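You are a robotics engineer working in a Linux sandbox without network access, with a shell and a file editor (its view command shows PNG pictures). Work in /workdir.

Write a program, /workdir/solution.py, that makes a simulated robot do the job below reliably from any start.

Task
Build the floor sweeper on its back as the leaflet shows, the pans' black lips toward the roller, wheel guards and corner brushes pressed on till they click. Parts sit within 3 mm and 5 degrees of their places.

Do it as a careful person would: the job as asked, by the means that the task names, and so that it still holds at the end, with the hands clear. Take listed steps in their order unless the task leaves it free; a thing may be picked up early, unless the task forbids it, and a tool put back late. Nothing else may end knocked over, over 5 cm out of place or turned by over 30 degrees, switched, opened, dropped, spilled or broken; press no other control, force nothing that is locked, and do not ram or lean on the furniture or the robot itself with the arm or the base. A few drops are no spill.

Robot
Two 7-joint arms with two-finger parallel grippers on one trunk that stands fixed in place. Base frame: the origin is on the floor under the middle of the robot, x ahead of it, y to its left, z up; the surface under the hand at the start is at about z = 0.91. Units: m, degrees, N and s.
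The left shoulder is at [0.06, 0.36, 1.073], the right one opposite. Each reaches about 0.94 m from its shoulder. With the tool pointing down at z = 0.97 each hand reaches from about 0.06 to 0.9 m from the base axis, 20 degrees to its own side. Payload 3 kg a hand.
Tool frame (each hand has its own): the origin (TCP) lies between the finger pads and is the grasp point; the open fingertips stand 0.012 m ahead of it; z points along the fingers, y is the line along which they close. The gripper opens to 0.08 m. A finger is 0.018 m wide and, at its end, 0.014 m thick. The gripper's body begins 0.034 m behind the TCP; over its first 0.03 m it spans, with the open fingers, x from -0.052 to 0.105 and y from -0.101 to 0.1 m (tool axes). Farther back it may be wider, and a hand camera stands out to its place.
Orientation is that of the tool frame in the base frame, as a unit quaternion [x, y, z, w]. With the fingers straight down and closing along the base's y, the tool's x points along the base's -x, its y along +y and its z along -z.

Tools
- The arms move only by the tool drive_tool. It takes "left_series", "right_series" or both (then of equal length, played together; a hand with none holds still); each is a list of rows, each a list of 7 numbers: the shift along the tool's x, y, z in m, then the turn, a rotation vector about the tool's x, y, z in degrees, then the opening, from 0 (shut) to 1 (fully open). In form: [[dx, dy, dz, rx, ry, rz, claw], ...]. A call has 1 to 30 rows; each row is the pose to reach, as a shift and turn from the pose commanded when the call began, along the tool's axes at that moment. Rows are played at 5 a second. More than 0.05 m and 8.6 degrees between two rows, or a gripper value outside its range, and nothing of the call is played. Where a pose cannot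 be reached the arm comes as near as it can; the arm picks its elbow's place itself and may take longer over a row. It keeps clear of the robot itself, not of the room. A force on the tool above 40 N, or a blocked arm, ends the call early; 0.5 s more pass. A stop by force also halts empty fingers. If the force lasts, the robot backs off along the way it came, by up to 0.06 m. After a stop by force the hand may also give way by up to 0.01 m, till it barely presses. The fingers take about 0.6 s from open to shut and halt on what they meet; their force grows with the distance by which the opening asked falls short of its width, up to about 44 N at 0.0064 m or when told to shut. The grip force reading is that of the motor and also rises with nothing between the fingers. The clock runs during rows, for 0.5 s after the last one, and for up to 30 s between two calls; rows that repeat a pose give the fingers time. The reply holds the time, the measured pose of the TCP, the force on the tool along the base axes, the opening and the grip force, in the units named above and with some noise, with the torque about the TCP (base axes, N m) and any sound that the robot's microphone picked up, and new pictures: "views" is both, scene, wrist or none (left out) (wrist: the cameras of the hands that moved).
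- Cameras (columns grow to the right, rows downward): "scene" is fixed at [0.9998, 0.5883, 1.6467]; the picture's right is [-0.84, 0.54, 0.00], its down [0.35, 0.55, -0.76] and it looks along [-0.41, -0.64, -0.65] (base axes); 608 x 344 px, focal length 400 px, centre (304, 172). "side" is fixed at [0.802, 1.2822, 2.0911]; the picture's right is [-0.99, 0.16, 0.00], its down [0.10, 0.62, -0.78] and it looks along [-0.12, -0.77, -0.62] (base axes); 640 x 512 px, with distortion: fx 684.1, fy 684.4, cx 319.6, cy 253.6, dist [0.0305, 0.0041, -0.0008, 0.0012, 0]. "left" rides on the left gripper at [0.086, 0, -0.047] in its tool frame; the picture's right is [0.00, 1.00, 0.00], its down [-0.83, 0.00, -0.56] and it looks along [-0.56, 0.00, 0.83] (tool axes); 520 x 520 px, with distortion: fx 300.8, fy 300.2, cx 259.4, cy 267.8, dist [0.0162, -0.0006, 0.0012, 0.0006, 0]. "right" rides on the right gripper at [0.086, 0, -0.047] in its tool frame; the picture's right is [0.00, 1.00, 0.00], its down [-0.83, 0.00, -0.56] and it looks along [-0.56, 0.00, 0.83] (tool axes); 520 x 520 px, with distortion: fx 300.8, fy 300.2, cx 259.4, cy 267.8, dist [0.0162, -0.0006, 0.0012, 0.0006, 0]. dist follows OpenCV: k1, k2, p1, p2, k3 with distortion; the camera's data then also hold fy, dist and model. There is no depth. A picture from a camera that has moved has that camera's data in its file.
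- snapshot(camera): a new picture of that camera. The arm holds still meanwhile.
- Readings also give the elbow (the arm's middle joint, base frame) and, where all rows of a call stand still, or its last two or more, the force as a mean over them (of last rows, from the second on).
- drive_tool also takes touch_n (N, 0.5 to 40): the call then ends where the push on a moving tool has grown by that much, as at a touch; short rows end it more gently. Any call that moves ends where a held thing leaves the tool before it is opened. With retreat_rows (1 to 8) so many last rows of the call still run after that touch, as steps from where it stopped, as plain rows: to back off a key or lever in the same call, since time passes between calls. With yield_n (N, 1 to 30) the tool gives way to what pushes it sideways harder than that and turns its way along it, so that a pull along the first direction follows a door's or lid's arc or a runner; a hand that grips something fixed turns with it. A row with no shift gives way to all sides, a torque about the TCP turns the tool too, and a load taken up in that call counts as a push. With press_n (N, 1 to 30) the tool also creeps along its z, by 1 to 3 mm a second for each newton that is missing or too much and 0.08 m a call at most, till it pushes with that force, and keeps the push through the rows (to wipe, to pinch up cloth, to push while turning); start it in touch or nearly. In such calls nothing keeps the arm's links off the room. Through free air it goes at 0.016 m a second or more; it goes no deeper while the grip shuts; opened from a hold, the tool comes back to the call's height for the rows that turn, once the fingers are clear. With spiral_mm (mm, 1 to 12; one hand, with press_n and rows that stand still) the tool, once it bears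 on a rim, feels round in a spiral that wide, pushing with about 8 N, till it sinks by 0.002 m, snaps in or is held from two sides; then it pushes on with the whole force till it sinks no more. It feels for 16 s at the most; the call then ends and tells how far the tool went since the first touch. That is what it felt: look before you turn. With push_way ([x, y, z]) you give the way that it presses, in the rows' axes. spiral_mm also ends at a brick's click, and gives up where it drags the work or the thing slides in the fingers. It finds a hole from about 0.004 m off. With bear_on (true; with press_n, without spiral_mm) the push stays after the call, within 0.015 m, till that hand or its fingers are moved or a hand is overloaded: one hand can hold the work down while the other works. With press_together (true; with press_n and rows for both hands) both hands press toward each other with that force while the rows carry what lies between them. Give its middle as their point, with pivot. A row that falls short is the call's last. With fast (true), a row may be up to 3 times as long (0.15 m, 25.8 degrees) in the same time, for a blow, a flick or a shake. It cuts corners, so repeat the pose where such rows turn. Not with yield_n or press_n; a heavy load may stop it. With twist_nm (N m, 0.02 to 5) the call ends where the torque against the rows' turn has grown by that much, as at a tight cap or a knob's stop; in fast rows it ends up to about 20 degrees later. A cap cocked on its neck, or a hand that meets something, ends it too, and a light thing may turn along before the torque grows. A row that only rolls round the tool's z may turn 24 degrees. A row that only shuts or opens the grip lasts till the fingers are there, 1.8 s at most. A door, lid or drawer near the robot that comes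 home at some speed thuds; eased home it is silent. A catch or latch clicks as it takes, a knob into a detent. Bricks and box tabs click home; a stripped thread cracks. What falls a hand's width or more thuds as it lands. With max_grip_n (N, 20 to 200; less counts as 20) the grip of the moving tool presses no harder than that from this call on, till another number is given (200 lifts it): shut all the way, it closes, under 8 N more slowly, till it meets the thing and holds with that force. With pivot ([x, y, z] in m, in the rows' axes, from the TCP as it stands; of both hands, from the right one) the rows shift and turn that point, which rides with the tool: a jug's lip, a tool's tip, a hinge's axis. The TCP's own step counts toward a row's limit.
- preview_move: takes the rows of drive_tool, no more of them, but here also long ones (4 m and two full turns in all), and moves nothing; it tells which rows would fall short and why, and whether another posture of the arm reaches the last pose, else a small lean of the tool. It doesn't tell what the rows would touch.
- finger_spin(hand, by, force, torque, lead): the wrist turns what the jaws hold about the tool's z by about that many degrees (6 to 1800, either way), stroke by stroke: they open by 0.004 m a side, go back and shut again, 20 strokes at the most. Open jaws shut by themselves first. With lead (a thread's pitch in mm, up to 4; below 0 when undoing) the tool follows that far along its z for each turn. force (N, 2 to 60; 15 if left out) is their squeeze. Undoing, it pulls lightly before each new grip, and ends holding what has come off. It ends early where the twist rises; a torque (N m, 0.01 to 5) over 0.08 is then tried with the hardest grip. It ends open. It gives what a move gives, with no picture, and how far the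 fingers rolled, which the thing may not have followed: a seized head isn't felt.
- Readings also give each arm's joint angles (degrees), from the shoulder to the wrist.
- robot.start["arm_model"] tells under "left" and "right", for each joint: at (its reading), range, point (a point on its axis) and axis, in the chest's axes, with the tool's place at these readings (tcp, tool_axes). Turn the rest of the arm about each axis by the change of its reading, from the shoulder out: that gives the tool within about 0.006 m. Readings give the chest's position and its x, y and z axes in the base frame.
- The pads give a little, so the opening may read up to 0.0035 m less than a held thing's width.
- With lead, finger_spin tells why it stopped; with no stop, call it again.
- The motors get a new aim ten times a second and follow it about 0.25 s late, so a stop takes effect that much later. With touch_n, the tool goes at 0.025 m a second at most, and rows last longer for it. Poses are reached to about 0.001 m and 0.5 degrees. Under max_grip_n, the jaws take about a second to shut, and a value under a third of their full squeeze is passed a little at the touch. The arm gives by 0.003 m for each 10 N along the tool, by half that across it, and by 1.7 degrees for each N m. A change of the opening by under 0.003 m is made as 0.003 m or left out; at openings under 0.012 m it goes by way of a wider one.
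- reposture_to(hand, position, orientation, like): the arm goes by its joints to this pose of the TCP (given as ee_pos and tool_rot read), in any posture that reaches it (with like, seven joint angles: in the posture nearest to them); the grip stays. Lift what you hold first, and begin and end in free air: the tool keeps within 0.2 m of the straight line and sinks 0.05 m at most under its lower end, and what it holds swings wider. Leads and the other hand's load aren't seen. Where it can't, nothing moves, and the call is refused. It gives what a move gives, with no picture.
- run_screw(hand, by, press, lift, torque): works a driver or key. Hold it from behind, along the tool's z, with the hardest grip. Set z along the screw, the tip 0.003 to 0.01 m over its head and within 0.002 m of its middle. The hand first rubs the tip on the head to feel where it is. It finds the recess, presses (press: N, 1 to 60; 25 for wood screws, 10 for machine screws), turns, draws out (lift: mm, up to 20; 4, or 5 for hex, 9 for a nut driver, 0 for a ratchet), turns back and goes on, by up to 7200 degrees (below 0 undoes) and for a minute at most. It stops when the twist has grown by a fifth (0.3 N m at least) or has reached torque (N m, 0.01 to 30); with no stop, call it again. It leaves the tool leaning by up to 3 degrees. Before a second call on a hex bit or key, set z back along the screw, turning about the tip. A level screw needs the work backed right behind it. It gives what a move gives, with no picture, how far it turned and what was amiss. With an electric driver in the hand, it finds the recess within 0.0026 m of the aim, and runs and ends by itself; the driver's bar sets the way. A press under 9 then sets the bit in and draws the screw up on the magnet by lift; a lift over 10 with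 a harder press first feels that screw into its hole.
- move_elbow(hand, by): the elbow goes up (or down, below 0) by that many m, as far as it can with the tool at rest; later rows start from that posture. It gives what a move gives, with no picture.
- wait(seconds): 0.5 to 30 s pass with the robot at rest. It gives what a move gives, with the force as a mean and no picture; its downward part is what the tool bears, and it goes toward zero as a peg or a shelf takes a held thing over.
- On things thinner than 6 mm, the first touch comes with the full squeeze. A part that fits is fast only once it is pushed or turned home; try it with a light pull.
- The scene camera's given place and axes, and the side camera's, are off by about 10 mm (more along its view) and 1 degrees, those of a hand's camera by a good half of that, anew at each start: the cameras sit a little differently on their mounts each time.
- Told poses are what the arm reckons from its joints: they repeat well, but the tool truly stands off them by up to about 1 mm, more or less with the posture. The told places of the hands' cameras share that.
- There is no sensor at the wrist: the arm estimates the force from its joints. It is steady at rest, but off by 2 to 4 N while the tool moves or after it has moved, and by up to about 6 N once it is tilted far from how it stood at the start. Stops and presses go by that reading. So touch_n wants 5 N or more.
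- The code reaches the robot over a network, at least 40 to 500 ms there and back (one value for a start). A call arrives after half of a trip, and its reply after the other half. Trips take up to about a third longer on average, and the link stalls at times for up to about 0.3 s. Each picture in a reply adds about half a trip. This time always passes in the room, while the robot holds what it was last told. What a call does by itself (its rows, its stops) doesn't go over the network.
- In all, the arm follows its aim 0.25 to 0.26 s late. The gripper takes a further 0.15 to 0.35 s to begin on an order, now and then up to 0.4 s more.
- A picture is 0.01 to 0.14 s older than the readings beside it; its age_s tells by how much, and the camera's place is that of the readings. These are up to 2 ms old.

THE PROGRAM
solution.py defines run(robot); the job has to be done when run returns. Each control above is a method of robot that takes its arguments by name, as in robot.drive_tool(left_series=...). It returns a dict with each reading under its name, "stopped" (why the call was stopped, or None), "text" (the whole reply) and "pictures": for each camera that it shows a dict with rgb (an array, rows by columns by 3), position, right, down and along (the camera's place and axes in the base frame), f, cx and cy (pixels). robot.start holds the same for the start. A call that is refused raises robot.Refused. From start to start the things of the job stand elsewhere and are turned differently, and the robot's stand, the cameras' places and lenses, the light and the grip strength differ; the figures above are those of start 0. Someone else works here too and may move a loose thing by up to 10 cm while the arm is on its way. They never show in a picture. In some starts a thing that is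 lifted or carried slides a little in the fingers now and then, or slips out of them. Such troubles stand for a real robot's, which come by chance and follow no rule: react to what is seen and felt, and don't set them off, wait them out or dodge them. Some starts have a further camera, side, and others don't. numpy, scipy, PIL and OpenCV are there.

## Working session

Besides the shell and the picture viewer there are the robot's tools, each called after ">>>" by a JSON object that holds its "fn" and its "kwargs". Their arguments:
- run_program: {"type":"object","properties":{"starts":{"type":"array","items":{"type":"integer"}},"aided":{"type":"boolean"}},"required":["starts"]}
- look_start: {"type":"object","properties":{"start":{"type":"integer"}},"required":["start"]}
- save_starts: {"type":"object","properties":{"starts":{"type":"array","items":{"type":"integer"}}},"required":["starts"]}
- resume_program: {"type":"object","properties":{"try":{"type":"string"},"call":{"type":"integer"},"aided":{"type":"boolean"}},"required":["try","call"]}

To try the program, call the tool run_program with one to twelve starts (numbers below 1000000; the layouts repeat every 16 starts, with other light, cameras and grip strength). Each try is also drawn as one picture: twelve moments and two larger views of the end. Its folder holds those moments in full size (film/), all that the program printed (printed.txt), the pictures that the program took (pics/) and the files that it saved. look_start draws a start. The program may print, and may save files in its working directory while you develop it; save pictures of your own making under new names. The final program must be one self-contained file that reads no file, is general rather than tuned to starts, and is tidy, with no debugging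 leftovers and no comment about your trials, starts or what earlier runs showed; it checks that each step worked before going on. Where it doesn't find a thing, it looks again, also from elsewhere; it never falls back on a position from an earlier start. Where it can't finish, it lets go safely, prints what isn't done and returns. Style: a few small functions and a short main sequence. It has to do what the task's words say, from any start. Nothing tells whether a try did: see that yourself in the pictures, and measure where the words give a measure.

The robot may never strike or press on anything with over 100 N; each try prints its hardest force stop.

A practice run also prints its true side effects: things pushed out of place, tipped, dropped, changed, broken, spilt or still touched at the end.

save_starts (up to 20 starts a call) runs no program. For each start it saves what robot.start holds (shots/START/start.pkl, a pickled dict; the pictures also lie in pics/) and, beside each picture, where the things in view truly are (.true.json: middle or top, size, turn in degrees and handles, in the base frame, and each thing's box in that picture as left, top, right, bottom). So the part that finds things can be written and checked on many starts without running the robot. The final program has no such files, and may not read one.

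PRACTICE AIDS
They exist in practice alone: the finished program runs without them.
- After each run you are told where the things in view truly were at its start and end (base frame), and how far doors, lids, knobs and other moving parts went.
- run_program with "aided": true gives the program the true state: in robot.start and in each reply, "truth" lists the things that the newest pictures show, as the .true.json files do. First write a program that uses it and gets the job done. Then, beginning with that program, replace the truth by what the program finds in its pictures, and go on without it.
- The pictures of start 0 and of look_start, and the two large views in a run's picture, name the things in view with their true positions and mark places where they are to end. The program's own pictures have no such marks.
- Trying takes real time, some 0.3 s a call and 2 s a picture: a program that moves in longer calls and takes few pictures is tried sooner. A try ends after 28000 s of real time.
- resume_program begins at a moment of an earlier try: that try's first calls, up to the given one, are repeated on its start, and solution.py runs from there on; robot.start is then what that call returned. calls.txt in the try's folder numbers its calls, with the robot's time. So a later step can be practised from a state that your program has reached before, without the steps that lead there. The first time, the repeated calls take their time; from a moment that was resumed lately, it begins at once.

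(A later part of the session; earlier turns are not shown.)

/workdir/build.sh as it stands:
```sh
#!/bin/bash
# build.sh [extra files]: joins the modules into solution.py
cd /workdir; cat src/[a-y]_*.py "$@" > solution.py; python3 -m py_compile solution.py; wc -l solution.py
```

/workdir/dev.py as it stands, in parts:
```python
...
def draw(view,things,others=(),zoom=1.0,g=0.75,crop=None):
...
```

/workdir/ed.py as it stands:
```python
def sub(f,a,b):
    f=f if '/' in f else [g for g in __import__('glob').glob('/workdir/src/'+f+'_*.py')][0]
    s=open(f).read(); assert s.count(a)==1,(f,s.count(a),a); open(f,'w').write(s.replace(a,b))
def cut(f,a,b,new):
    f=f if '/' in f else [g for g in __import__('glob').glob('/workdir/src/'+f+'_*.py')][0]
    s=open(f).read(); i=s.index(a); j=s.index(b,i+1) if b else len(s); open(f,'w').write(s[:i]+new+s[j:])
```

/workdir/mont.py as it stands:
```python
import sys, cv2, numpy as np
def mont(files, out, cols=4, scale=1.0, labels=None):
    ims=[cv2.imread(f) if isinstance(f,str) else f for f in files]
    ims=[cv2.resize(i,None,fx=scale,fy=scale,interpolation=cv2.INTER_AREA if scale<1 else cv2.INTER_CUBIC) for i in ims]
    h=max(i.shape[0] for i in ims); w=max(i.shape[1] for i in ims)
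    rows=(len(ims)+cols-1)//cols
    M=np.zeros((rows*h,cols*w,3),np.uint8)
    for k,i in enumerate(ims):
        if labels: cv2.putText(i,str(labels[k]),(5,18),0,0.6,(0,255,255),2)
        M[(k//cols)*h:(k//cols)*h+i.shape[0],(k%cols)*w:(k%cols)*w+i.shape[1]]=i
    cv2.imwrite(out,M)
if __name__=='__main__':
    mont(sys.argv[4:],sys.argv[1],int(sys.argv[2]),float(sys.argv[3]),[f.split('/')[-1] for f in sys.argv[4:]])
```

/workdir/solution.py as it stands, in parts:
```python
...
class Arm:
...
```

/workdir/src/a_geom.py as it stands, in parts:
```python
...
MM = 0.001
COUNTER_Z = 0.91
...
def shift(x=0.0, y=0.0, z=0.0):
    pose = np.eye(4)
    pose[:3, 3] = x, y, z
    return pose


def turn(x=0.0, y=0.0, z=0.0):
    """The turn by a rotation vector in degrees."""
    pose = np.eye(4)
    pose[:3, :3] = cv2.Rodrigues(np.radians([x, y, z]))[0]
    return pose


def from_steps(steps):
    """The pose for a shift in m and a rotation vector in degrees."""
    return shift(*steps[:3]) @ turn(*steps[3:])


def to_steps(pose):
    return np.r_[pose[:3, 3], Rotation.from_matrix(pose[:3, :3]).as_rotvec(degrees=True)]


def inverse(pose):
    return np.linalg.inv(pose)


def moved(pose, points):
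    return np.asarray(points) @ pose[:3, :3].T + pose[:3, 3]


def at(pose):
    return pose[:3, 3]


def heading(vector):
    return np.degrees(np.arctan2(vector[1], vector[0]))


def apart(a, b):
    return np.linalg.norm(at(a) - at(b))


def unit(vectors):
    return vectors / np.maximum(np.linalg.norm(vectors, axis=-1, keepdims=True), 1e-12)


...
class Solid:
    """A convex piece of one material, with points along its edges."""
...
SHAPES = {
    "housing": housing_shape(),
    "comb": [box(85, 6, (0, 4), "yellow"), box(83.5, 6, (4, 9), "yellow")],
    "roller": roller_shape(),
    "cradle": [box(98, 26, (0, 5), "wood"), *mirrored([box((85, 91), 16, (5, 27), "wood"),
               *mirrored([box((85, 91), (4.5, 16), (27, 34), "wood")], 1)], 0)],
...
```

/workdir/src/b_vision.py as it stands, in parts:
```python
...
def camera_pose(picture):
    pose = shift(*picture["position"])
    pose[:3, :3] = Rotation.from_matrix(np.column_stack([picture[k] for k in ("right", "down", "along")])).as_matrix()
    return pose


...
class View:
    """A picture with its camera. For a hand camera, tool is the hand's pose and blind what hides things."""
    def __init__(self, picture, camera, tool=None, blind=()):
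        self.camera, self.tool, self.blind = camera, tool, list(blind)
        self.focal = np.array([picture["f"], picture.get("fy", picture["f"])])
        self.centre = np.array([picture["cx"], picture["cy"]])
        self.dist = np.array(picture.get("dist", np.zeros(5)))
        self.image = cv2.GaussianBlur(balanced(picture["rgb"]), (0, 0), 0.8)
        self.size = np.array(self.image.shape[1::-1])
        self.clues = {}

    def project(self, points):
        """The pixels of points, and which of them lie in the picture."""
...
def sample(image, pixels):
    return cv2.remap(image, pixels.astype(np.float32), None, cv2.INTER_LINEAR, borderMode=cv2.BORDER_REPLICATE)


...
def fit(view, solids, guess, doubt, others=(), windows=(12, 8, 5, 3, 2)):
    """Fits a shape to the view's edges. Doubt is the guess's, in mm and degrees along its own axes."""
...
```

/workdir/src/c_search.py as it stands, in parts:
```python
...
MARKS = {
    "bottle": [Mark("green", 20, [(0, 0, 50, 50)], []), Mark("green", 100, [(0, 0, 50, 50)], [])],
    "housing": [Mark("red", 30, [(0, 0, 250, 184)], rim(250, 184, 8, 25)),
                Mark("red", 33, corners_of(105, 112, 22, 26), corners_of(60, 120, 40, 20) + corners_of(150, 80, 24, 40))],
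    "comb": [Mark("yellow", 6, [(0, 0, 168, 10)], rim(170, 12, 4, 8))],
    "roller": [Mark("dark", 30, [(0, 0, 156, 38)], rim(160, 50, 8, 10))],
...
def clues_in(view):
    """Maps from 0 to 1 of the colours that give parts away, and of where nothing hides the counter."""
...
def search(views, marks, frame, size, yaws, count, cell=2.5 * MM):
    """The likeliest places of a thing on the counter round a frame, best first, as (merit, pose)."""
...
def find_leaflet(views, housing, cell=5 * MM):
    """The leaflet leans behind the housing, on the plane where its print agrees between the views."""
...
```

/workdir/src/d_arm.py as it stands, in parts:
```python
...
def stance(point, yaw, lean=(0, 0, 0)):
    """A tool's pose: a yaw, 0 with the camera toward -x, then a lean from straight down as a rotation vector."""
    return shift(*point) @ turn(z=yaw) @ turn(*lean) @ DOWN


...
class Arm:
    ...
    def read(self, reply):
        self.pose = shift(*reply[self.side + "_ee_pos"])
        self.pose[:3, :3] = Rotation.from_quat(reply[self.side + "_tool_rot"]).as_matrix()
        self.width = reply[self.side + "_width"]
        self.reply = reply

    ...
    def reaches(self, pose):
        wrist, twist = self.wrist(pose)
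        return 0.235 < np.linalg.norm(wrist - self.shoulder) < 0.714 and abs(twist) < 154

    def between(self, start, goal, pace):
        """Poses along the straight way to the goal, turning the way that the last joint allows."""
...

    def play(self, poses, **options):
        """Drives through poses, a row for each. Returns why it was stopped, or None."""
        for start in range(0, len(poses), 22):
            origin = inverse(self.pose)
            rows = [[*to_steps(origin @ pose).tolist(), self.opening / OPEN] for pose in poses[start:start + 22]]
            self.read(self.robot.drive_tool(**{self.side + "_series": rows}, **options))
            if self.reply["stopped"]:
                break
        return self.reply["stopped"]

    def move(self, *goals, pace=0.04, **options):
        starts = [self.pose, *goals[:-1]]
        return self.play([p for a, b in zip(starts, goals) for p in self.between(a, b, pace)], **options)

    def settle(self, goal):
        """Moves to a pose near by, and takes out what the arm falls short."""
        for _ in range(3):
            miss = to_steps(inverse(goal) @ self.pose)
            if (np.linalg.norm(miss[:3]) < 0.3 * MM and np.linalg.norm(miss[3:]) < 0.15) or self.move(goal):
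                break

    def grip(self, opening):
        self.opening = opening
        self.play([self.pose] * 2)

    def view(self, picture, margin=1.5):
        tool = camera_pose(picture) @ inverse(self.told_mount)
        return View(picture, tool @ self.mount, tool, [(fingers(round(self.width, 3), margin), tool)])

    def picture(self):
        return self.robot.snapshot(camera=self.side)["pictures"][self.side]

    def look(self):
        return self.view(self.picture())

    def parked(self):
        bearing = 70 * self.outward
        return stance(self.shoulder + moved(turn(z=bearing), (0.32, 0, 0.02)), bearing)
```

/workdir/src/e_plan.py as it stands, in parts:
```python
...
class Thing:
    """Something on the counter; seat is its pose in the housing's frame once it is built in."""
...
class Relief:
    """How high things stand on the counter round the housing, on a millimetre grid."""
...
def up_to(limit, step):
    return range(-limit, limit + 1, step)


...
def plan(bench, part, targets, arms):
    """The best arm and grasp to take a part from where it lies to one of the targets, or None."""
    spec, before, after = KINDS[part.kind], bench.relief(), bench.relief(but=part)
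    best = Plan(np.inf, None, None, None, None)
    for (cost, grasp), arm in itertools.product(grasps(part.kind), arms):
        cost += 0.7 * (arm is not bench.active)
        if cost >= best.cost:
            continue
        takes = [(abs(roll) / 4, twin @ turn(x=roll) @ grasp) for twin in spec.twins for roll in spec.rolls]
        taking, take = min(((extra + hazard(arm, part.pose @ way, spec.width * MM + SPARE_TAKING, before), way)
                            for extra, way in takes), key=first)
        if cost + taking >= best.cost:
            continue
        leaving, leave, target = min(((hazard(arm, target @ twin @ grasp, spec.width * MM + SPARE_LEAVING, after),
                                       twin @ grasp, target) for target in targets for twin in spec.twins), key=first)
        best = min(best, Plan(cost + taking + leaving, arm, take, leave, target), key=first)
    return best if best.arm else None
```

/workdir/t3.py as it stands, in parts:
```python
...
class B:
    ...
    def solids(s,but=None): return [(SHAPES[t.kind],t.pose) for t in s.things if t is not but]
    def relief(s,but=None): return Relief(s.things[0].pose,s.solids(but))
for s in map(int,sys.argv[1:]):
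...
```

View /workdir/v/a.png

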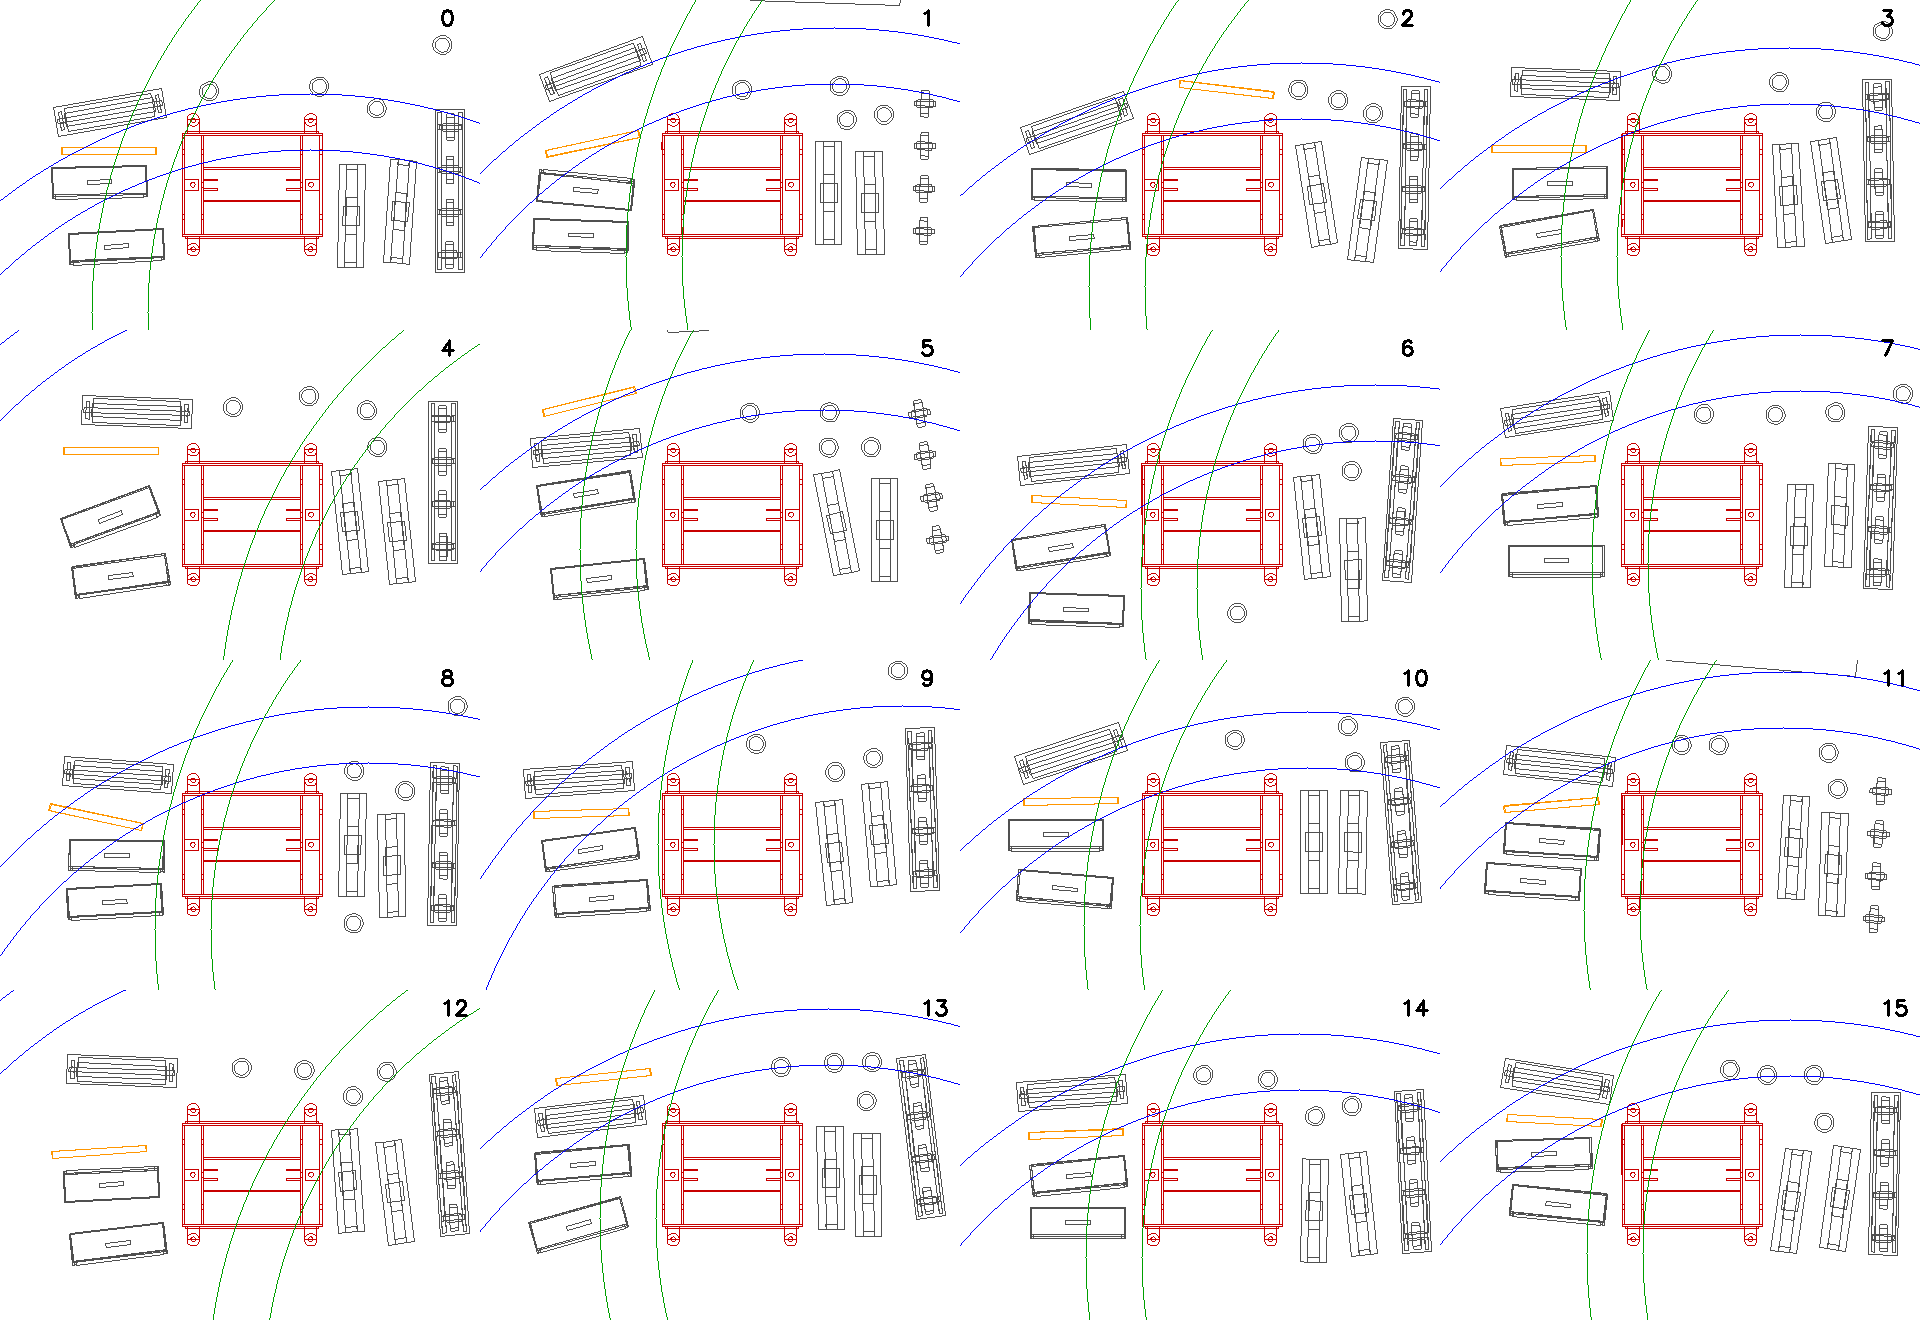

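```bash
cd /workdir && cat > src/f_bench.py <<'E'


# ---------------------------------------------------------------- the bench

CRUISE = 68 * MM
CEILING = COUNTER_Z + 0.18


class Trouble(Exception):
    """A step went wrong in a way that calls for a new look and a new try."""


class Bench:
    """What is known of the counter, and the arms that work at it."""

    def __init__(self, robot):
        self.robot = robot
        self.arms = [Arm(robot, side) for side in ("left", "right")]
        self.active = None
        self.housing = Thing("housing", None)
        self.things = [self.housing]

    def all(self, kind):
        return [thing for thing in self.things if thing.kind == kind]

    def solids(self, *but):
        held = [arm.load for arm in self.arms]
        return [(SHAPES[thing.kind], thing.pose) for thing in self.things if thing not in (*but, *held)]

    def relief(self, *but):
        return Relief(self.housing.pose, self.solids(*but))

    def set_housing(self, pose):
        self.housing.pose = pose
        for thing in self.things:
            if thing.seat is not None:
                thing.pose = pose @ thing.seat

    def use(self, arm):
        """Makes room for an arm by parking the other."""
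        if self.active not in (None, arm):
            self.travel(self.active, self.active.parked())
        self.active = arm

    def route(self, arm, goal):
        """Poses that rise, pass over the parts and clear of tall things, and come down at the goal."""
        body, relief, frame = arm.body(), self.relief(), self.housing.pose

        def raised(pose):
            return shift(z=max(COUNTER_Z + CRUISE - moved(pose, body)[:, 2].min(), 0)) @ pose

        def drawn_in(pose, x=None):
            u, v, w = moved(inverse(frame), at(pose))
            return shift(*moved(frame, (u if x is None else x, min(v, -0.03), w)) - at(pose)) @ pose

        start, end, routes = raised(arm.pose), raised(goal), []
        for stops in ([], [drawn_in(start)], [drawn_in(end)], [drawn_in(start), drawn_in(end)],
                      [drawn_in(start, 0)], [drawn_in(end, 0)], [drawn_in(start, 0), drawn_in(end, 0)]):
            poses = [raised(pose) for pose in arm.path(start, *stops, end)]
            room = min(min(relief.room(pose, body)[1] for pose in poses), 10 * MM)
            routes.append((room - 0.01 * sum(not arm.reaches(pose) for pose in poses), poses))
            if routes[-1][0] >= 10 * MM:
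                break
        return arm.path(arm.pose, start) + max(routes, key=first)[1] + arm.path(end, goal)

    def travel(self, arm, goal):
        if arm.play(self.route(arm, goal)):
            raise Trouble(f"the {arm.side} arm was stopped on its way: {arm.reply['stopped']}")

    def vantage(self, arm, target, turns, pitches, height=0.17):
        """The first free pose from which a hand's camera sees the target, or None."""
        relief, toward = self.relief(), heading(target - arm.shoulder)
        for pitch, yaw in itertools.product(pitches, turns):
            pose = stance((0, 0, 0), toward + yaw, (0, -pitch, 0))
            eye, sight = moved(pose, at(arm.mount)), moved(pose, (-0.45, 0, 0.89))
            pose = shift(*target - eye + sight * (COUNTER_Z + height + eye[2] - target[2]) / sight[2]) @ pose
            if arm.reaches(pose) and relief.room(pose, arm.body())[1] > 0.03:
                return pose
        return None

    def inspect(self, arm, target, turns=(0, 40, -40), pitches=(-20, -10, 0, 10, 20, 30), height=0.17):
        """A list with a view of the target, which is empty if the arm cannot get one."""
        pose = self.vantage(arm, target, turns, pitches, height)
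        if pose is None:
            return []
        self.use(arm)
        self.travel(arm, pose)
        return [arm.look()]


# ---------------------------------------------------------------- the first look round

def glimpse_housing(bench):
    """The housing's rough place from the fixed cameras, with its y away from the robot."""
    picture = bench.robot.snapshot(camera="scene")["pictures"]["scene"]
    pose = search([View(picture, camera_pose(picture))], MARKS["housing"], shift(0.55, 0, COUNTER_Z), (0.6, 0.9),
                  range(0, 180, 5), 1, 8 * MM)[0][1]
    return pose if pose[:2, 1] @ at(pose)[:2] > 0 else pose @ turn(z=180)


def solve_mount(arm, views, fits, housing):
    """The camera's mount and the housing's pose that agree best with fits from several sides, and the misses."""
    corners = np.array([(x, y, 0.04) for x in (-0.1, 0.1) for y in (-0.1, 0.1)])
    seen = [moved(inverse(view.camera) @ found.pose, corners) for view, found in zip(views, fits)]

    def poses(x):
        return arm.told_mount @ from_steps(x[:6]), housing @ shift(*x[6:8]) @ turn(z=x[8])

    def misses(x):
        mount, pose = poses(x)
        return np.array([moved(v.tool @ mount, points) - moved(pose, corners) for v, points in zip(views, seen)]) / MM

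    x = least_squares(lambda x: np.r_[misses(x).ravel(), x[:3] / 0.01, x[3:6]], np.zeros(9), loss="cauchy",
                      x_scale=[MM] * 3 + [0.1] * 3 + [MM] * 2 + [0.1]).x
    return *poses(x), np.sqrt((misses(x) ** 2).mean((1, 2)))


def calibrate(bench, arm):
    """Measures how a hand's camera sits, from views of the housing. Returns them, or none if they disagree."""
    views, shape, housing = [], SHAPES["housing"], bench.housing.pose
    for yaw, pitch in ((0, -15), (0, 15), (-60, -10), (-110, -10), (30, 10), (70, -25), (110, -10), (150, -10)):
        target = moved(housing, (0, 0, 0.03))
        yaw += heading(housing[:3, 1]) - heading(target - arm.shoulder)
        views += bench.inspect(arm, target, [yaw], [pitch], 0.175)
        if len(views) == 1:
            housing = search(views, MARKS["housing"], housing, (0.3, 0.3), up_to(15, 3), 1, 4 * MM)[0][1]
    if len(views) < 3:
        return []
    guesses = [search([view], MARKS["housing"], housing, (0.22, 0.22), up_to(8, 2), 1, 4 * MM)[0][1] for view in views]
    fits = [fit(v, shape, guess, (10, 10, 10, 1.5, 1.5, 3), windows=(20, 14, 10, 6, 3, 2)) for v, guess in zip(views, guesses)]
    for _ in range(2):
        good = [k for k in range(len(fits)) if fits[k].score > 0.75 * max(found.score for found in fits)]
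        arm.mount, housing, misses = solve_mount(arm, [views[k] for k in good], [fits[k] for k in good], housing)
        views = [arm.view(view.picture) for view in views]
        fits = [fit(view, shape, housing, (3, 3, 3, 1, 1, 1), windows=(8, 5, 3, 2)) for view in views]
    note("calibrated", arm, housing, misses, fits)
    if len(misses) < 3 or np.median(misses) > 1 or np.median([found.score for found in fits]) < 0.6:
        return []
    bench.set_housing(housing)
    return views


# Where a thing's own frame lies from the frame of its marks, and the step between the turns that are tried.
RESTS = {"roller": [shift(z=30 * MM)], "pan": [end @ shift(y=25 * MM) for end in ENDS]}
YAW_STEPS = {"comb": 3, "pan": 3, "rack": 4, "guard": 5, "roller": 6, "brush": 180}
FLAT = (5, 5, 0.4, 0.3, 0.3, 4)
GOOD = 0.5


def doubt_of(kind, doubt):
    """A doubt without the turn that leaves a round part as it is."""
    axis = {"roller": 3, "wheel": 4, "brush": 5}.get(kind)
    return [0.01 if k == axis else value for k, value in enumerate(doubt)]


def measure(views, kind, guess, doubt, others):
    """Fits a thing in the two views that show it best. Returns the better pose with their mean score."""
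    points = moved(guess, np.vstack([solid.corners for solid in SHAPES[kind]]))

    def worth(view):
        pixels, inside = view.project(points)
        shown = np.mean(inside * sample(clues_in(view)["clear"], pixels[None])[0])
        return shown ** 3 * unit(at(guess) - at(view.camera))[2] ** 2 / apart(view.camera, guess)

    ranked = sorted(views, key=worth, reverse=True)
    fits = [fit(view, SHAPES[kind], guess, doubt_of(kind, doubt), others)
            for view in ranked[:2] if worth(view) >= 0.5 * worth(ranked[0])]
    return max(fits, key=lambda found: found.score)._replace(score=np.mean([found.score for found in fits]))


def is_free(relief, kind, pose):
    """Whether nothing known stands where this thing is to be."""
    tops = np.vstack([(solid.corners + solid.middle) / 2 for solid in SHAPES[kind]])
    return relief.room(pose, tops)[0] > -2 * MM


def discover(bench, views, kind, count, frame, size):
    """Adds up to so many things of a kind to the bench, from those that the views show round a frame."""
    relief, others, found = bench.relief(), bench.solids(), []
    for merit, place in search(views, MARKS[kind], frame, size, range(-90, 90, YAW_STEPS[kind]), count + 4, 3 * MM):
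        for guess in (place @ rest for rest in RESTS.get(kind, [np.eye(4)])):
            if is_free(relief, kind, guess):
                seen = measure(views, kind, guess, FLAT, others)
                found.append((merit * seen.score, seen))
    note("discover", bench, kind, found)
    wanted = len(bench.all(kind)) + count
    for merit, seen in sorted(found, key=first, reverse=True):
        if len(bench.all(kind)) < wanted and seen.score > GOOD and merit > 0.12 and is_free(bench.relief(), kind, seen.pose):
            bench.things.append(Thing(kind, seen.pose))


def take_stock(bench, views):
    """Looks in the views for whatever is still missing."""
    frame, size = bench.housing.pose @ shift(y=0.05), (0.55, 0.38)
    for kind in ("rack", "roller", "guard", "pan", "comb", "brush"):
        missing = (len(KINDS[kind].seats) if kind in KINDS else 1) - len(bench.all(kind))
        if missing:
            discover(bench, views, kind, missing, frame, size)
    if not bench.all("cradle"):
        bench.things += [Thing("cradle", roller.pose @ shift(z=-30 * MM)) for roller in bench.all("roller")]
    for rack, x in itertools.product(bench.all("rack"), (-114, -38, 38, 114)):
        guess = rack.pose @ shift(x * MM, 0, 32 * MM)
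        if all(apart(guess, wheel.pose) > 0.02 for wheel in bench.all("wheel")) and len(bench.all("wheel")) < 4:
            seen = measure(views, "wheel", guess, (2, 2, 0.5, 1, 1, 2), bench.solids())
            note("discover", bench, "wheel", [(seen.score, seen)])
            if seen.score > 0.35:
                bench.things.append(Thing("wheel", seen.pose))


def look_over(bench, arm, turns):
    """Views of the counter round the housing, where this arm is the nearest."""
    spots = [(-0.26, -0.1), (-0.26, 0.03), (-0.26, 0.16), (-0.03, 0.18), (0, -0.15),
             (0.2, -0.1), (0.34, -0.1), (0.34, 0.05), (0.33, 0.22), (0.18, 0.13)]
    targets = [moved(bench.housing.pose, (x, y, 0.02)) for x, y in spots]
    return [view for target in targets if arm is min(bench.arms, key=lambda a: np.linalg.norm(a.shoulder - target))
            for view in bench.inspect(arm, target, turns)]


def look_at_leaflet(bench, arm):
    """Finds the tall things behind the housing, from three views side by side."""
    frame, views = bench.housing.pose, []
    for x in (-0.1, 0.02, 0.14):
        pose = stance(moved(frame, (x, -0.1, 0.16)), heading(frame[:3, 1]), (0, -25, 0))
        if arm.reaches(pose):
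            bench.travel(arm, pose)
            views.append(arm.look())
    bench.things.append(Thing("leaflet", find_leaflet(views, frame)))
    merit, pose = search(views, MARKS["bottle"], frame @ shift(y=0.25), (0.55, 0.25), [0], 1, 5 * MM)[0]
    if merit > 0.4:
        bench.things.append(Thing("bottle", pose))
    return views


def survey(bench):
    """Calibrates the hands that reach the housing, and finds everything on the counter."""
    for arm in bench.arms:
        arm.move(shift(z=min(CEILING - at(arm.pose)[2], 0)) @ arm.pose)
    bench.housing.pose = glimpse_housing(bench)
    bench.arms.sort(key=lambda arm: np.linalg.norm(arm.shoulder - at(bench.housing.pose)))
    bench.active, views = bench.arms[1], []
    bench.arms = [arm for arm in bench.arms if np.linalg.norm(arm.shoulder - at(bench.housing.pose)) < 0.85]
    for arm in bench.arms:
        views += calibrate(bench, arm)
        if not bench.all("leaflet"):
            views += look_at_leaflet(bench, arm)
        views += look_over(bench, arm, (0, 40, -40))
    note("views", bench, views)
    take_stock(bench, views)
E
python3 - <<'E'
from ed import *
sub('d','''    def play(self, poses''','''    def path(self, *poses, pace=0.04):
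        return [pose for a, b in itertools.pairwise(poses) for pose in self.between(a, b, pace)]

    def play(self, poses''')
sub('d','''        starts = [self.pose, *goals[:-1]]
        return self.play([p for a, b in zip(starts, goals) for p in self.between(a, b, pace)], **options)''','''        return self.play(self.path(self.pose, *goals, pace=pace), **options)''')
sub('d','''    def view(self, picture, margin=1.5):
''','''    def view(self, picture):
        margin = 8 if self.mount is self.told_mount else 1.5
''')
sub('d','''    def picture(self):
        return self.robot.snapshot(camera=self.side)["pictures"][self.side]

    def look(self):
        return self.view(self.picture())''','''    def look(self):
        return self.view(self.robot.snapshot(camera=self.side)["pictures"][self.side])''')
sub('b','self.camera, self.tool, self.blind = camera, tool, list(blind)','self.picture, self.camera, self.tool, self.blind = picture, camera, tool, list(blind)')
sub('e','bench.relief(but=part)','bench.relief(part)')
s=open('t3.py').read().replace("def relief(s,but=None)","def relief(s,but=None)"); open('t3.py','w').write(s)
E
python3 --version
cat > x/debug.py <<'E'


import pickle, time
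LOG = open("log.txt", "w", buffering=1)
def fmt(T):
    s = to_steps(T); return '[%.1f %.1f %.1f | %.2f %.2f %.2f]' % (*s[:3] * 1000, *s[3:])
def say(*a): print(*a, file=LOG)
COUNT = itertools.count()
def keep(tag, view, things, others):
    k = next(COUNT)
    pic = dict(view.picture); pic["rgb"] = cv2.imencode(".png", pic["rgb"])[1]
    names = {id(v): n for n, v in SHAPES.items()}
    pickle.dump(dict(tag=tag, pic=pic, camera=view.camera, tool=view.tool, blind=[([(s.corners / MM) for s in ss], T) for ss, T in view.blind],
                     things=things, others=[(names[id(s)], T) for s, T in others]), open("k%03d_%s.pkl" % (k, tag), "wb"))
    return k
def note(what, *a):
    if what == "calibrated":
        arm, H, misses, fits = a
        say("cal", arm.side, fmt(inverse(arm.told_mount) @ arm.mount), fmt(H), misses.round(2), [round(float(f.score), 2) for f in fits])
    elif what == "discover":
        b, kind, found = a
        say("  ", kind, *["%.2f/%.2f(%d,%d)" % (m, f.score, *(at(inverse(b.housing.pose) @ f.pose)[:2] * 1000)) for m, f in sorted(found, key=first, reverse=True)[:7]])
    elif what == "views":
        b, views = a
        for v in views: keep("survey", v, [(t.kind, t.pose) for t in b.things], [])
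        say("views", len(views), [(t.kind, fmt(inverse(b.housing.pose) @ t.pose)) for t in b.things[1:]])
    elif what == "fit":
        tag, view, kind, guess, found, others = a
        k = keep(tag + "_" + kind, view, [(kind, found.pose)], others)
        say("   k%d" % k, tag, kind, "%.2f n%d" % (found.score, found.seen), fmt(inverse(guess) @ found.pose))
    else:
        say(what, *[fmt(x) if isinstance(x, np.ndarray) and x.shape == (4, 4) else round(x, 4) if isinstance(x, float) else x for x in a])
E
cat > x/touch.py <<'E'

def run(robot):
    b = Bench(robot); survey(b); arm = b.arms[0]; b.use(arm); H = b.housing.pose; inward = heading(H[:3, 1])
    def probe(tag, T, depth, opening):
        b.travel(arm, shift(z=0.05) @ T); arm.grip(opening); arm.move(T); arm.settle(T)
        s = arm.move(shift(z=-depth) @ T, pace=0.001, touch_n=6)
        print(tag, "TCP z %.1f" % ((at(arm.pose)[2] - COUNTER_Z) * 1000), str(s)[:30], arm.reply["left_contact_force"], fmt(inverse(T) @ arm.pose))
        arm.move(shift(z=0.05) @ T)
    probe("counter", stance(moved(H, (0, 0.15, 0.018)), inward), 0.012, 0.02) if 0 else None
    probe("floor", stance(moved(H, (0, -0.058, 0.022)), inward), 0.012, 0.02)
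    probe("wall", stance(moved(H, (0, -0.09, 0.057)), inward), 0.012, 0.02)
    R = b.all("roller")[0].pose
    probe("body on roller", stance(moved(R, (0, -0.05, -0.006)), heading(R[:3, 0])), 0.013, 0.0)
    probe("tips on roller", stance(moved(R, (0, 0, 0.038)), heading(R[:3, 0])), 0.015, 0.0)
    for off in (16, 19, 22, 25, 27):
        probe("slant %d" % off, stance(moved(H, (0, -0.088 + off * MM, 0.05)), inward + 90), 0.03, 0.0)
    for kind, z in (("roller", 0.003), ("brush", 0.0135), ("wheel", 0.022), ("pan", 0.0495), ("guard", 0.0175)):
        p = b.all(kind)[0]; P = plan(b, p, [H @ shift(z=0.1)], [arm]); T = p.pose @ P.take
        b.travel(arm, shift(z=HOVER) @ T); arm.grip(KINDS[kind].width * MM + 0.012)
        s = arm.move(T, pace=0.005, touch_n=8); arm.grip(0); arm.grip(0)
        print(kind, s, "width", arm.width, arm.reply["left_grip_force"], arm.reply["left_contact_force"])
        keep("grip_" + kind, arm.look(), [(kind, p.pose)], b.solids(p))
        arm.grip(KINDS[kind].width * MM + 0.012); arm.move(shift(z=HOVER) @ T)
E
./build.sh x/debug.py x/touch.py
```

```text
Python 3.13.15
1000 solution.py
```

>>> {"fn": "run_program", "kwargs": {"starts": [12]}}

```text
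start 12: the program ran to its end; ended at 282 s after 159 calls; force stops 0; side effects: none; picture: runs/008_start12/film.png
truly, at the start (base frame, m): red sweeper housing middle [0.462, 0.454, 0.934], turned -91.0 degrees; yellow comb middle [0.508, 0.726, 0.914], turned -87.0 degrees; brush roller middle [0.651, 0.683, 0.94], turned -93.0 degrees; grey dust pan middle [0.343, 0.695, 0.934], turned -84.0 degrees; grey dust pan middle [0.449, 0.705, 0.934], turned 92.0 degrees; sweeper wheel middle [0.379, 0.095, 0.942], turned -87.0 degrees; sweeper wheel middle [0.455, 0.099, 0.942], turned -87.0 degrees; sweeper wheel middle [0.531, 0.103, 0.942], turned -87.0 degrees; sweeper wheel middle [0.606, 0.108, 0.942], turned -87.0 degrees; black wheel guard middle [0.448, 0.283, 0.917], turned -87.0 degrees; black wheel guard middle [0.426, 0.199, 0.917], turned -84.0 degrees; corner brush middle [0.647, 0.357, 0.922], turned 90.0 degrees; corner brush middle [0.642, 0.21, 0.922], turned 132.0 degrees; corner brush middle [0.599, 0.271, 0.922], turned 3.0 degrees; corner brush middle [0.653, 0.469, 0.922], turned 113.0 degrees; wheel rack middle [0.493, 0.101, 0.928], turned -87.0 degrees
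truly, at the end (base frame, m): red sweeper housing middle [0.46, 0.454, 0.934], turned -91.0 degrees; yellow comb middle [0.508, 0.726, 0.914], turned -87.0 degrees; brush roller middle [0.651, 0.683, 0.94], turned -93.0 degrees; grey dust pan middle [0.343, 0.695, 0.934], turned -84.0 degrees; grey dust pan middle [0.449, 0.705, 0.934], turned 92.0 degrees; sweeper wheel middle [0.379, 0.095, 0.942], turned -87.0 degrees; sweeper wheel middle [0.455, 0.099, 0.942], turned -87.0 degrees; sweeper wheel middle [0.531, 0.103, 0.942], turned -87.0 degrees; sweeper wheel middle [0.607, 0.107, 0.942], turned -87.0 degrees; black wheel guard middle [0.448, 0.283, 0.917], turned -87.0 degrees; black wheel guard middle [0.427, 0.198, 0.917], turned -83.0 degrees; corner brush middle [0.647, 0.356, 0.922], turned 90.0 degrees; corner brush middle [0.642, 0.21, 0.922], turned 132.0 degrees; corner brush middle [0.599, 0.271, 0.922], turned 3.0 degrees; corner brush middle [0.653, 0.469, 0.922], turned 113.0 degrees; wheel rack middle [0.493, 0.101, 0.928], turned -87.0 degrees
truly, parts that move: top sink unit drawer slides from 0 (shut) to 475 (open) mm: 0 at the start, 0 to 0 on the way, 0 at the end; soap dispenser pump slides from 0 (shut) to 13 (open) mm: -0 at the start, -0 to -0 on the way, -0 at the end
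floor TCP z 16.7 stopped in row 10 (left hand): [0.3, 0.7, -0.2] [-0.5 -0.2 5.3 | 0.11 -0.12 -0.18]
wall TCP z 52.9 stopped in row 8 (left hand):  [0.6, 0.1, 0.4] [-0.5 0.2 4.1 | 0.11 -0.12 -0.18]
body on roller TCP z 16.9 stopped in row 13 (left hand): [-1.1, 0.8, -0.2] [0.1 0.6 7.2 | -0.33 -0.15 -0.06]
tips on roller TCP z 63.5 stopped in row 9 (left hand):  [0.0, 1.6, 0.1] [0.1 0.3 4.6 | 0.16 -0.00 0.18]
slant 16 TCP z 28.4 stopped in row 22 (left hand): [1.0, 0.3, 1.2] [0.3 -0.4 21.6 | 0.08 -0.08 0.12]
slant 19 TCP z 20.7 None [0.0, -0.6, -0.1] [-0.1 -0.8 29.3 | 0.24 -0.08 0.12]
slant 22 TCP z 20.1 None [-1.3, -0.1, -1.0] [-0.6 -0.5 29.9 | 0.24 -0.41 0.12]
slant 25 TCP z 19.8 None [0.2, 0.5, -0.7] [1.0 -0.0 30.2 | -0.16 0.00 0.12]
slant 27 TCP z 19.8 None [0.7, 0.6, -0.5] [0.1 0.6 30.2 | -0.00 0.00 -0.12]
roller None width 0.0405 28.8 [0.3, -0.2, -0.3]
brush None width 0.0322 29.1 [-1.3, 0.5, -0.4]
wheel None width 0.0133 29.5 [0.4, 0.3, -1.8]
pan None width 0.0074 28.7 [1.1, -0.3, -0.1]
guard None width 0.0317 29.0 [0.7, -0.2, 1.1]
```

```bash
cd /workdir && cat >> dev.py <<'E'
def loadk(f):
    d=pickle.load(open(f,'rb')); p=d['pic']; p['rgb']=cv2.imdecode(p['rgb'],1)
    v=View(p,d['camera'],d['tool'],[([Solid(c,'finger') for c in ss],T) for ss,T in d['blind']]); v.tag=d['tag']
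    v.things=d['things']; v.others=[(SHAPES[k],T) for k,T in d['others']]; return v
def kf(run,k): return glob.glob(f'/workdir/runs/{run}/k{k:03d}_*.pkl')[0]
E
cat > show.py <<'E'
from dev import *
import sys
run,cols,zoom=sys.argv[1],int(sys.argv[2]),float(sys.argv[3]); ims=[];L=[]
for a in sys.argv[4:]:
    for f in ([kf(run,int(a))] if a.isdigit() else sorted(glob.glob(f'runs/{run}/k*_{a}.pkl'))):
        v=loadk(f); ims.append(draw(v,[(SHAPES[k],T) for k,T in v.things],v.others,zoom)); L.append(f.split('/')[-1][:-4])
mont(ims,'v/a.png',cols,1,L)
E
cut -c1-1200 runs/008_start12/log.txt; python3 show.py 008_start12 3 1.2 'grip*'
```

```text
cal left [-2.0 -3.5 6.0 | -0.25 0.25 -0.29] [463.0 453.5 910.0 | -0.00 -0.00 -90.53] [0.23 0.3  0.24 0.17 0.32 0.19 0.26] [0.95, 0.95, 0.94, 0.96, 0.95, 0.95, 0.9]
views 18 [('leaflet', '[-594.2 213.5 0.0 | 0.00 0.00 -8.00]'), ('bottle', '[-280.0 325.0 0.0 | 0.00 0.00 -0.00]')]
   rack 0.69/0.86(352,34) 0.49/0.70(354,3) 0.43/0.67(355,-11) 0.36/0.51(351,54) 0.33/0.51(349,82)
   roller 0.66/0.83(-230,185) 0.42/0.67(-254,187) 0.39/0.65(-206,184) 0.34/0.65(-181,183) 0.07/0.13(387,-191)
   guard 0.69/0.86(255,-33) 0.63/0.86(171,-12) 0.20/0.46(253,-15) 0.17/0.42(258,-58) 0.14/0.34(172,-36)
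   pan 0.71/0.90(-239,-122) 0.53/0.71(-250,-16) 0.39/0.56(-212,-119) 0.34/0.53(-266,-124) 0.34/0.43(-234,-171) 0.29/0.47(-226,-15) 0.28/0.45(-227,40)
   comb 0.32/0.81(-271,43) 0.21/0.65(-247,45) 0.21/0.68(-296,41) 0.19/0.70(-222,46) 0.13/0.56(-322,39)
   brush 0.31/0.72(96,185) 0.24/0.59(184,139) 0.22/0.63(243,182) 0.21/0.50(-16,188) 0.01/0.30(80,281) 0.01/0.13(120,315) 0.01/0.13(168,116)
   wheel 0.82/0.82(344,147)
   wheel 0.88/0.88(350,71)
   wheel 0.82/0.82(355,-3)
   wheel 0.74/0.74(360,-79)
```

View /workdir/v/a.png

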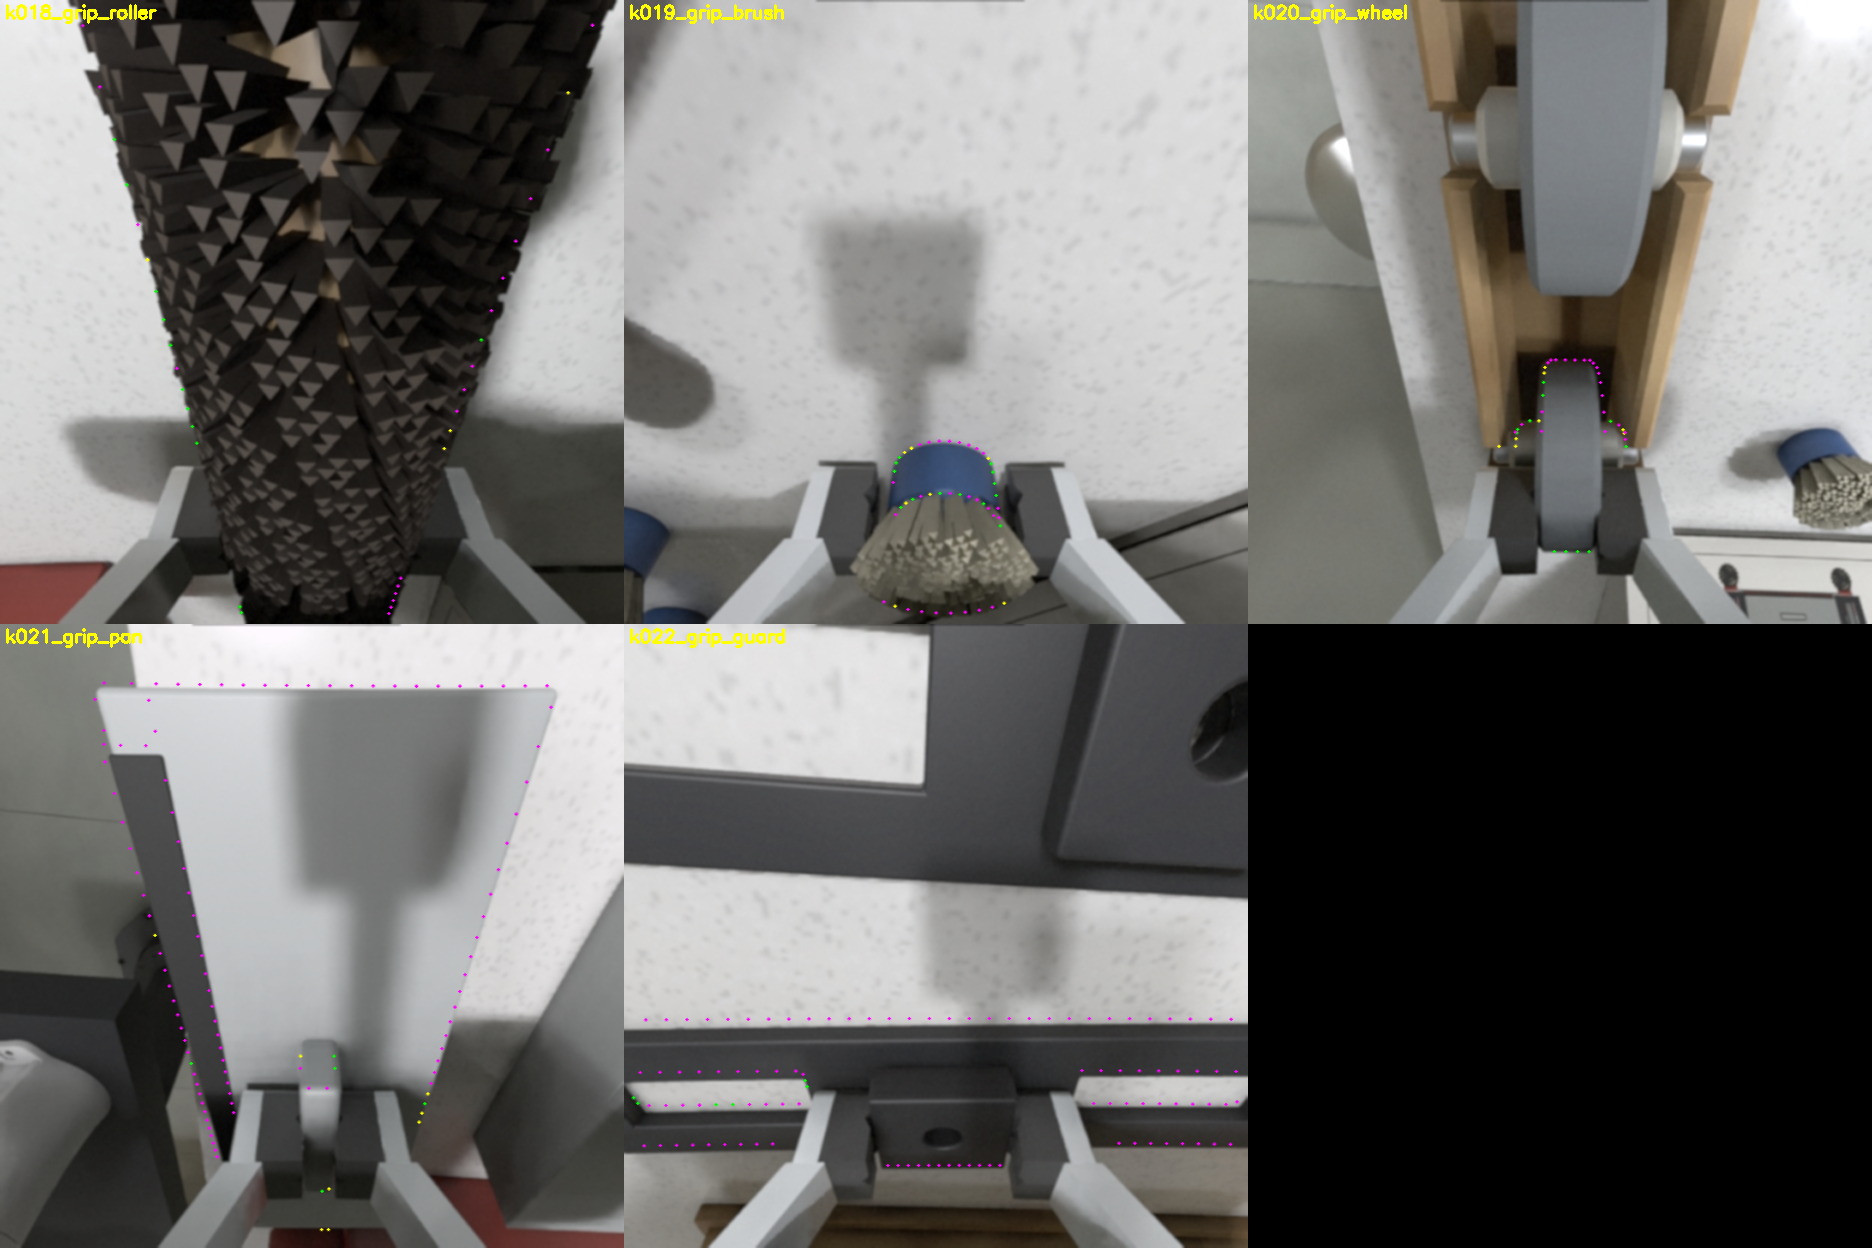

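```bash
cd /workdir && cat > t2.py <<'E'
from dev import *
V=[loadk(kf('008_start12',k)) for k in (7,8,9)]
H=V[0].things[0][1]; ims=[]
for v in V: print(fmt(inverse(H)@v.camera)); ims.append(v.picture['rgb'][...,::-1].copy())
for v in V: ims.append(np.clip(clues_in(v)['detail']*2500+128,0,255).astype(np.uint8)[...,None].repeat(3,2))
mont(ims,'v/a.png',3,0.8)
E
python3 t2.py
```

```text
[-97.4 -192.6 161.1 | -0.09 156.25 88.93]
[-239.2 -118.2 237.8 | 73.13 -156.14 -19.90]
[-242.2 9.2 237.4 | 59.30 -163.24 -20.85]
```

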